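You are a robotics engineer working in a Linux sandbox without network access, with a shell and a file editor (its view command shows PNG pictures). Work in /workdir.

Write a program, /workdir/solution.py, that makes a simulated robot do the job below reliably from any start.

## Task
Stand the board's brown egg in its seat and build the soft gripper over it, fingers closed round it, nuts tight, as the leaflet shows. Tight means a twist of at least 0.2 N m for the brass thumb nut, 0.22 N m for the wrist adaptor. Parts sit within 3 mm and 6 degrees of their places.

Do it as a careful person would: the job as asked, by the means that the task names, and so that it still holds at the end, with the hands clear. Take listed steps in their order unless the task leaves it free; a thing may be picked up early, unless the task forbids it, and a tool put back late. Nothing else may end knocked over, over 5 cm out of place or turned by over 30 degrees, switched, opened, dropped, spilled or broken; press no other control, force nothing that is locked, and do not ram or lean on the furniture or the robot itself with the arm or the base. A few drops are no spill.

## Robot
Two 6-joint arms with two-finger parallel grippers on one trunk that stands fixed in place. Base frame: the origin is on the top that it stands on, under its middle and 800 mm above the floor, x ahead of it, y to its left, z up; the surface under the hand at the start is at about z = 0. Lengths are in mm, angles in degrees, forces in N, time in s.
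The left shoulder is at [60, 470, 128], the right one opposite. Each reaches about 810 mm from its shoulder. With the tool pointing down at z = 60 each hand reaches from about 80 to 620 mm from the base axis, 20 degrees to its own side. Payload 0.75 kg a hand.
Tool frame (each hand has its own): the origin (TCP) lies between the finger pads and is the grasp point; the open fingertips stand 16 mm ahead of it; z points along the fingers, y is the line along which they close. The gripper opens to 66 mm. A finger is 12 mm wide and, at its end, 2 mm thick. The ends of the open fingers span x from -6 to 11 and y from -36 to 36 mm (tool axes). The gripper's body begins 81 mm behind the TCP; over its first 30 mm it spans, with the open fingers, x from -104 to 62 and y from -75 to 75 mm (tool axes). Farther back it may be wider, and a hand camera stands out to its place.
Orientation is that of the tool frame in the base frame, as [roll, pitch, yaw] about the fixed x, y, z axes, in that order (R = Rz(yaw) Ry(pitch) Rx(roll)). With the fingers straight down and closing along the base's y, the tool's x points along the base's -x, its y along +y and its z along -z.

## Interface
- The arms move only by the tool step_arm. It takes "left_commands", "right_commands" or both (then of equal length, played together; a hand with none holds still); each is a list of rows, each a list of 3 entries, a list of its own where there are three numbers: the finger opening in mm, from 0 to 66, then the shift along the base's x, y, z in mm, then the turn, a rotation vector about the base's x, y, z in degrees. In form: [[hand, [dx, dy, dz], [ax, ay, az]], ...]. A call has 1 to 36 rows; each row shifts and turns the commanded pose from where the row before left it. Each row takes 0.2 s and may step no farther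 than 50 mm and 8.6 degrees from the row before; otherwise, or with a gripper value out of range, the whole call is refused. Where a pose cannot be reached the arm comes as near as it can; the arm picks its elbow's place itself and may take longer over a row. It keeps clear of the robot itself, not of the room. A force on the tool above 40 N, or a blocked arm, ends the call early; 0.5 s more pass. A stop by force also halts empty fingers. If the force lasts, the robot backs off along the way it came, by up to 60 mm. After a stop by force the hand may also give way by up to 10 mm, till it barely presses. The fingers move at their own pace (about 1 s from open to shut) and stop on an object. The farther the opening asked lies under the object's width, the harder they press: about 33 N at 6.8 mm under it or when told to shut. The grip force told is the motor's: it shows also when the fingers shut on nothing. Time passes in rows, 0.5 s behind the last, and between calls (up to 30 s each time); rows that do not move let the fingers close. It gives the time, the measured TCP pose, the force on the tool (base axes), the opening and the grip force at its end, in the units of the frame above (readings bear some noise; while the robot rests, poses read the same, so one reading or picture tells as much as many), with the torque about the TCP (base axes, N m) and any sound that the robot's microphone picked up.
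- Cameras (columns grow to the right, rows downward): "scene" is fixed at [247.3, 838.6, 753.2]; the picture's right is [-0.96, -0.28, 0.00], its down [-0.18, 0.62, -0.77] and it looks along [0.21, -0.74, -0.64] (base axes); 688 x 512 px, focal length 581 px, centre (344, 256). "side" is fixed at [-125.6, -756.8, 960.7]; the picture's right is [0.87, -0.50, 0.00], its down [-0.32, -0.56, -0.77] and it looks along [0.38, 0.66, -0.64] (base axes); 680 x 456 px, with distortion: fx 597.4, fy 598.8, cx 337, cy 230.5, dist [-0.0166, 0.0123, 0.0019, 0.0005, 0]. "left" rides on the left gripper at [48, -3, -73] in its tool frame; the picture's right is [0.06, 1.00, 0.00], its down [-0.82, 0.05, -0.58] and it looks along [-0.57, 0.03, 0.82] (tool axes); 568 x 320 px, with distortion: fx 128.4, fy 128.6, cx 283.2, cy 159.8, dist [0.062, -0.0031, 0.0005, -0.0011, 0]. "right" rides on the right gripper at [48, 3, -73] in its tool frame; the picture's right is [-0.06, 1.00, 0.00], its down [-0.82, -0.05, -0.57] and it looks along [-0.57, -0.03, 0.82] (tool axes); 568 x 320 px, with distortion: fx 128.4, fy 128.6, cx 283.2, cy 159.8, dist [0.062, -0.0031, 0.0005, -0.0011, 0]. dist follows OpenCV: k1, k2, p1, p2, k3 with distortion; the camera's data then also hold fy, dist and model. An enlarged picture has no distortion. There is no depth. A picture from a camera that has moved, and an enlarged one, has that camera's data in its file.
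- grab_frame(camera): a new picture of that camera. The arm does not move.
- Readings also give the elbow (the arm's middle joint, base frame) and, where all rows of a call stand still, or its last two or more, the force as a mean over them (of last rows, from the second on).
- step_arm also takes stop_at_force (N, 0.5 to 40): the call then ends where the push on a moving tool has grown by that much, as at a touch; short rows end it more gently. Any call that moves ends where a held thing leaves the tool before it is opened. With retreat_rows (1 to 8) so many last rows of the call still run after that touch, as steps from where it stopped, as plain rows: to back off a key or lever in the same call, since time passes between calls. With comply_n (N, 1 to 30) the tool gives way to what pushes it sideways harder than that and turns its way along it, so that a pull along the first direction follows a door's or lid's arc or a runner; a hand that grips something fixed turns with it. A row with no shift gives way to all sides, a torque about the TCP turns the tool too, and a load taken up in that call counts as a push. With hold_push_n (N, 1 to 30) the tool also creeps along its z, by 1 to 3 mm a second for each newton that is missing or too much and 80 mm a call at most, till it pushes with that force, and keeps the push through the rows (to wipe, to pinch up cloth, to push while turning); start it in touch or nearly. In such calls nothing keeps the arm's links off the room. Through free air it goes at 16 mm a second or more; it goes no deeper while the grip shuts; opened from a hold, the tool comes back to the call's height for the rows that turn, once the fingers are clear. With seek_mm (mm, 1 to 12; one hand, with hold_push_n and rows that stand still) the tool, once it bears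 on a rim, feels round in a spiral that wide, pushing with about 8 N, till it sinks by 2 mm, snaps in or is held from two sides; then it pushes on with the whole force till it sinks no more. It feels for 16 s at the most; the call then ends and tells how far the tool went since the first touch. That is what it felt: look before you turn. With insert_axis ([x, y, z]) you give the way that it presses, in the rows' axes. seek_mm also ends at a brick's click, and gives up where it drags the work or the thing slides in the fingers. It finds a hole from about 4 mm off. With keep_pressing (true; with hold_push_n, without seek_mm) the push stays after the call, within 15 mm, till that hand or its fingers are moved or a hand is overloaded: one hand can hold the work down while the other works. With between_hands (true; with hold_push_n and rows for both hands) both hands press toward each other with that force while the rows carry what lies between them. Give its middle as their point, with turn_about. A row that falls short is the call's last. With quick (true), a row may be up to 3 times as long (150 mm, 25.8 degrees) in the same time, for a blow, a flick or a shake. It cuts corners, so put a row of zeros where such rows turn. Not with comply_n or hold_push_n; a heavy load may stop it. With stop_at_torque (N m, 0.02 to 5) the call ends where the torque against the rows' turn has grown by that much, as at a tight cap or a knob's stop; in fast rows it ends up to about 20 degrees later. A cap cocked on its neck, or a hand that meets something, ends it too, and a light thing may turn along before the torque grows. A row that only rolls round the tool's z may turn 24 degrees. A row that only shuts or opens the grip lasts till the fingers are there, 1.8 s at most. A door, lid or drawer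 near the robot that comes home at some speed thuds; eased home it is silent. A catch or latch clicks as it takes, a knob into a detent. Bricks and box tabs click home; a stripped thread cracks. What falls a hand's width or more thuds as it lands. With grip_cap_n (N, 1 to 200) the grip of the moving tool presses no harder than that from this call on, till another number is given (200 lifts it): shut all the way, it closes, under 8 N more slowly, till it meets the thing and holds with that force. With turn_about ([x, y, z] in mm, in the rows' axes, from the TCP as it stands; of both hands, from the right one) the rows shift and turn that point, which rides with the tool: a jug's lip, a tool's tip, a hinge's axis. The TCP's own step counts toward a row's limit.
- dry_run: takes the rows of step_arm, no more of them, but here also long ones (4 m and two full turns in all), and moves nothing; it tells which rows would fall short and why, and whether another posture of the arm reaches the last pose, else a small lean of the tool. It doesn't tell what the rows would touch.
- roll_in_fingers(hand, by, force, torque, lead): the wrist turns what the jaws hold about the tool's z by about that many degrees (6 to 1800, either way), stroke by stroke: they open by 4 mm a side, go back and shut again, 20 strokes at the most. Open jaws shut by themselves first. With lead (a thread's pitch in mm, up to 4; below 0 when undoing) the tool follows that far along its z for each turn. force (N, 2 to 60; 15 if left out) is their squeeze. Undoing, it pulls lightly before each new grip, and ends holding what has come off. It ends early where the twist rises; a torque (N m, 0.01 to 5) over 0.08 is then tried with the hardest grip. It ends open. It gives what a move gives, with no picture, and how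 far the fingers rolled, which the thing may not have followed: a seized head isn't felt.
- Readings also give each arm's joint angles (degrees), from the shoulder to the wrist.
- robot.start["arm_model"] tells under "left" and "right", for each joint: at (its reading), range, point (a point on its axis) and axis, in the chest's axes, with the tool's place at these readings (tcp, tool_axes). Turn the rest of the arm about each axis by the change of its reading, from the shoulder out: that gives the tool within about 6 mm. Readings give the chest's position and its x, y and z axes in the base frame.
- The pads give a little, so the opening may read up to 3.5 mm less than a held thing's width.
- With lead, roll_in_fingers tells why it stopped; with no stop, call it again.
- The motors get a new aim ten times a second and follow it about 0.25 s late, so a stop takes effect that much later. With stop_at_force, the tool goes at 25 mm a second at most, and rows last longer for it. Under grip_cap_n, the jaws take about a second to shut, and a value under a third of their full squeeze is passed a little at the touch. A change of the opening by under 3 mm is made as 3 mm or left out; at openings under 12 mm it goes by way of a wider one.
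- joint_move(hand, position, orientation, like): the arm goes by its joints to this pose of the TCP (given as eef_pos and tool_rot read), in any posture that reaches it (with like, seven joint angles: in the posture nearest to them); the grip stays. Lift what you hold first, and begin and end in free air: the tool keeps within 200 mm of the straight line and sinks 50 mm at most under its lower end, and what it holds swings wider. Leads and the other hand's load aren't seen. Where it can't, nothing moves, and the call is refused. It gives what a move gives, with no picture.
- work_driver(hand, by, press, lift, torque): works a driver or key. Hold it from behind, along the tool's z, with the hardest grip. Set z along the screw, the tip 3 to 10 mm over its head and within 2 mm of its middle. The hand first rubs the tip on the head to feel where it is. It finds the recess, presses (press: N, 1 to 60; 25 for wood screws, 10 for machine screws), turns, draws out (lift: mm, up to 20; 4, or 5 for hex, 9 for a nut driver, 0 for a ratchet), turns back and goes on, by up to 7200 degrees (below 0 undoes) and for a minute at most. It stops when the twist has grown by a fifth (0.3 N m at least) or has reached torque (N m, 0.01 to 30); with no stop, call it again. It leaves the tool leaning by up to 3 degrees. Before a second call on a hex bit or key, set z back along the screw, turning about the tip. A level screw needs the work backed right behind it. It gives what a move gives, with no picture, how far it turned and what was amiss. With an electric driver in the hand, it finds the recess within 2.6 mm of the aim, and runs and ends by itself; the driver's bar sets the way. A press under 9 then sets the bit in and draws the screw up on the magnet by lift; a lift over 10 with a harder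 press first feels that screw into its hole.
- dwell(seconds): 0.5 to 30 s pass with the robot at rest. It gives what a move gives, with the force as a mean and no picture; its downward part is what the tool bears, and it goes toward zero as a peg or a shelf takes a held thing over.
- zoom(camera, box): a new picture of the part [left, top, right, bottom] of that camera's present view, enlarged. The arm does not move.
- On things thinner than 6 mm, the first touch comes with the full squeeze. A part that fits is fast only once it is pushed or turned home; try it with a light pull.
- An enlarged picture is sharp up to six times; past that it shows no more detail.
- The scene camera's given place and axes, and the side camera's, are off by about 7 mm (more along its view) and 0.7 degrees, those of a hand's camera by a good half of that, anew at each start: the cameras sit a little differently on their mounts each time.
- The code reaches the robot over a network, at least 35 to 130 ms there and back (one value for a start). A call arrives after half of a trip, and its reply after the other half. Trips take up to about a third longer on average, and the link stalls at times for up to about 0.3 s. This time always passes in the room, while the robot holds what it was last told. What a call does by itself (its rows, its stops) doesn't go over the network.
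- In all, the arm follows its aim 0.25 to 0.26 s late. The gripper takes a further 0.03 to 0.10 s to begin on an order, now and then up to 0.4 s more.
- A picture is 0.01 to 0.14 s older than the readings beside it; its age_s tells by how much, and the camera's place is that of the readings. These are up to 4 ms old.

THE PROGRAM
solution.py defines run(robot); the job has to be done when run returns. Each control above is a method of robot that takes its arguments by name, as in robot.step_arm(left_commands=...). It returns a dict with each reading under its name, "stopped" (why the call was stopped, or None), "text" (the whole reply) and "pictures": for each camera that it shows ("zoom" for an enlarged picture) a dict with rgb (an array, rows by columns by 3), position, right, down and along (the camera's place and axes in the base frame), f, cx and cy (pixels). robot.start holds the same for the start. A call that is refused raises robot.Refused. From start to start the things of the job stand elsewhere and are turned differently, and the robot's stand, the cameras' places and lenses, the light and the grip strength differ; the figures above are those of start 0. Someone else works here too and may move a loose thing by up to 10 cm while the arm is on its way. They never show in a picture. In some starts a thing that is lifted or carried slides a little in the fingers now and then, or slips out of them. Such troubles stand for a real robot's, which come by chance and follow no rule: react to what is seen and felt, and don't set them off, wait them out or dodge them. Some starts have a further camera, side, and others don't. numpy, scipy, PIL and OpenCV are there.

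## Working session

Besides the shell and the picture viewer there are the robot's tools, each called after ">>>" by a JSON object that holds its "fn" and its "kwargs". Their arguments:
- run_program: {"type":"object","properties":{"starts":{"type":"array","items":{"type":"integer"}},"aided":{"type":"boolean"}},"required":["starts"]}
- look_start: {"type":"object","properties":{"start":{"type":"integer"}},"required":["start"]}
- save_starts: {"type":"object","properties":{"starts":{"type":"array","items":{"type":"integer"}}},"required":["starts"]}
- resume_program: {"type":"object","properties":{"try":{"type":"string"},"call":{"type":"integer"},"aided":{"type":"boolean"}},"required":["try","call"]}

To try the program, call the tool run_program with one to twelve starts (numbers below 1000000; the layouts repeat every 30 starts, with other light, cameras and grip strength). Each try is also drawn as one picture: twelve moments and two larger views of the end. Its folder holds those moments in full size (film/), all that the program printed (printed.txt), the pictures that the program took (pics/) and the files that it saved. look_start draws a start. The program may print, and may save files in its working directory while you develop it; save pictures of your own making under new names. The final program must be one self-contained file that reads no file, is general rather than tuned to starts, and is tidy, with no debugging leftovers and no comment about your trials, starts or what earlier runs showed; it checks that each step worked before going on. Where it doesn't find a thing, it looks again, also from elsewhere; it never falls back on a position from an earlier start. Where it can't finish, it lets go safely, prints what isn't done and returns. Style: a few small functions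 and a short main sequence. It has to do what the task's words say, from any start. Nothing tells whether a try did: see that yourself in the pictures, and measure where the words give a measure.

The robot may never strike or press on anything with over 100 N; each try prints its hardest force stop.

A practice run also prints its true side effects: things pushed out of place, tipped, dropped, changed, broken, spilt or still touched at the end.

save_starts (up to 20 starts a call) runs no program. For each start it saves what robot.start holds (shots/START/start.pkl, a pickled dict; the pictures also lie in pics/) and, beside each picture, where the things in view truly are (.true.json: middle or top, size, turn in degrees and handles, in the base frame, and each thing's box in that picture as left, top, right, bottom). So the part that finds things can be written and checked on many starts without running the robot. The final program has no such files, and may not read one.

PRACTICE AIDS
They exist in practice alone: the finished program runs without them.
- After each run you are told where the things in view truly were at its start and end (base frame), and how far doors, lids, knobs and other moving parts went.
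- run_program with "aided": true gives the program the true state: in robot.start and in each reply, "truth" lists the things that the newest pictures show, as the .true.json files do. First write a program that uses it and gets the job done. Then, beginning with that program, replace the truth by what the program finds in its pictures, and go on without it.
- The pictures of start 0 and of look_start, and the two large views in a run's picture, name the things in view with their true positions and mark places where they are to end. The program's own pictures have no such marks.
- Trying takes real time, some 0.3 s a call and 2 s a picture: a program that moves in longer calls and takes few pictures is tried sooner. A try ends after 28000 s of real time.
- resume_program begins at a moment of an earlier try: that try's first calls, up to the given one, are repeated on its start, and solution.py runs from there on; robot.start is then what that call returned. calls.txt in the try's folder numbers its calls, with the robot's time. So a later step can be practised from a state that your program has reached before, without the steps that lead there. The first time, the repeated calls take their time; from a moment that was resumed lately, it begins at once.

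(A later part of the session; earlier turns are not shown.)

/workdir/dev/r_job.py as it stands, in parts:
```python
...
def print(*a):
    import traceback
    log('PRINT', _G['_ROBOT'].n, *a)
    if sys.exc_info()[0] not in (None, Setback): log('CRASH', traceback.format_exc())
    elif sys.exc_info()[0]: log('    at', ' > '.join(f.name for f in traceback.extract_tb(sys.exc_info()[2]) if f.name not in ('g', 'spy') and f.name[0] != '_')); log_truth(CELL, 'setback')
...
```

```bash
cd /workdir; cmp solution.py final_D.py && echo unchanged; python3 -c "
import math
for n,c,p in [(1049,(351,62),(407,20)),(1034,(357,61),(425,79)),(1044,(358,25),(427,30))]: print(n,'stand turned %.0f deg'%math.degrees(math.atan2(p[1]-c[1],p[0]-c[0])))"
```

```text
unchanged
1049 stand turned -37 deg
1034 stand turned 15 deg
1044 stand turned 4 deg
```

View /workdir/runs/063_start1049/film.png

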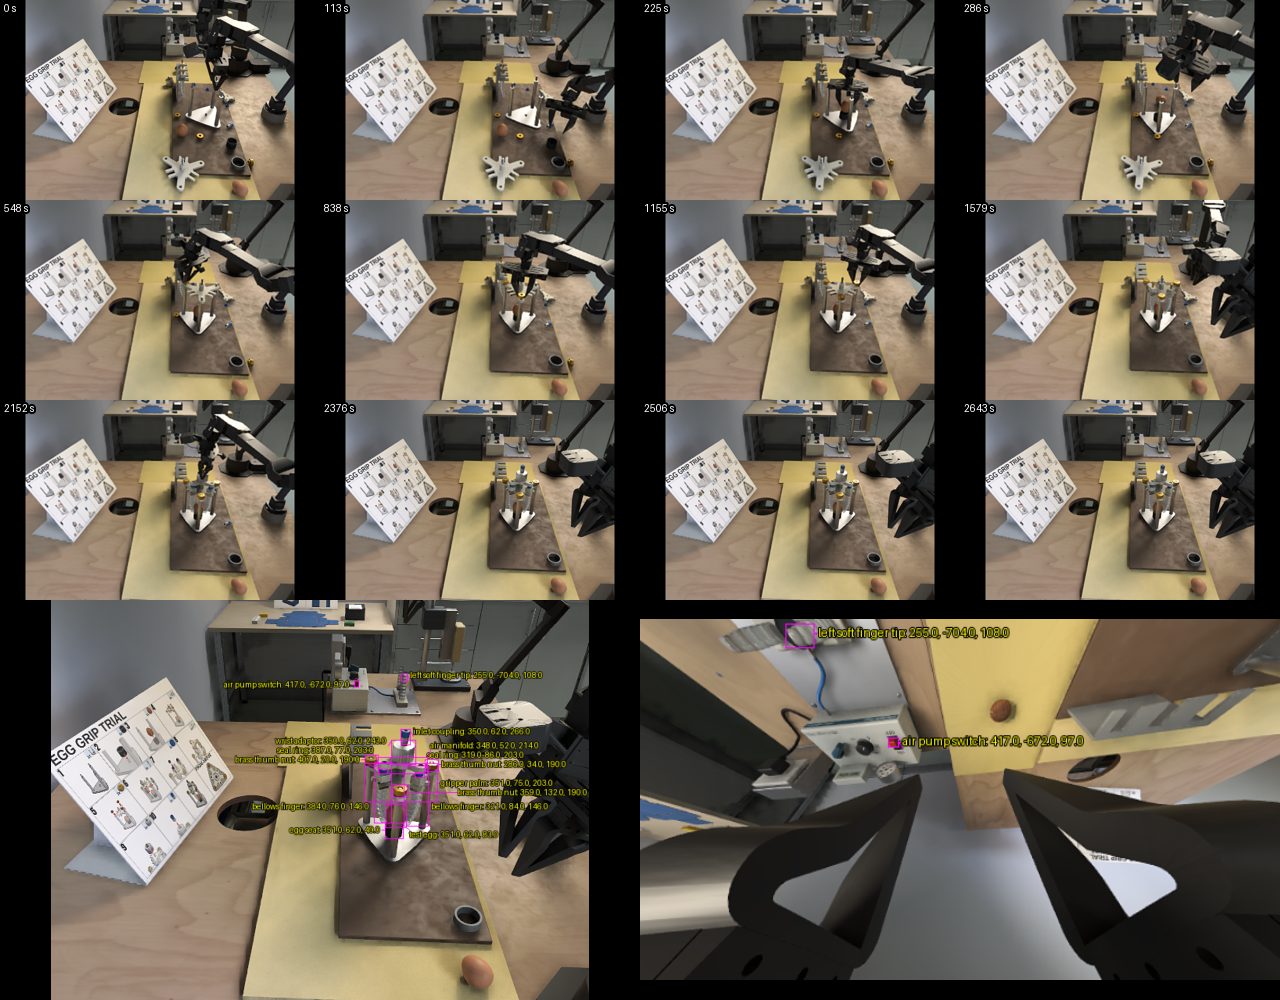

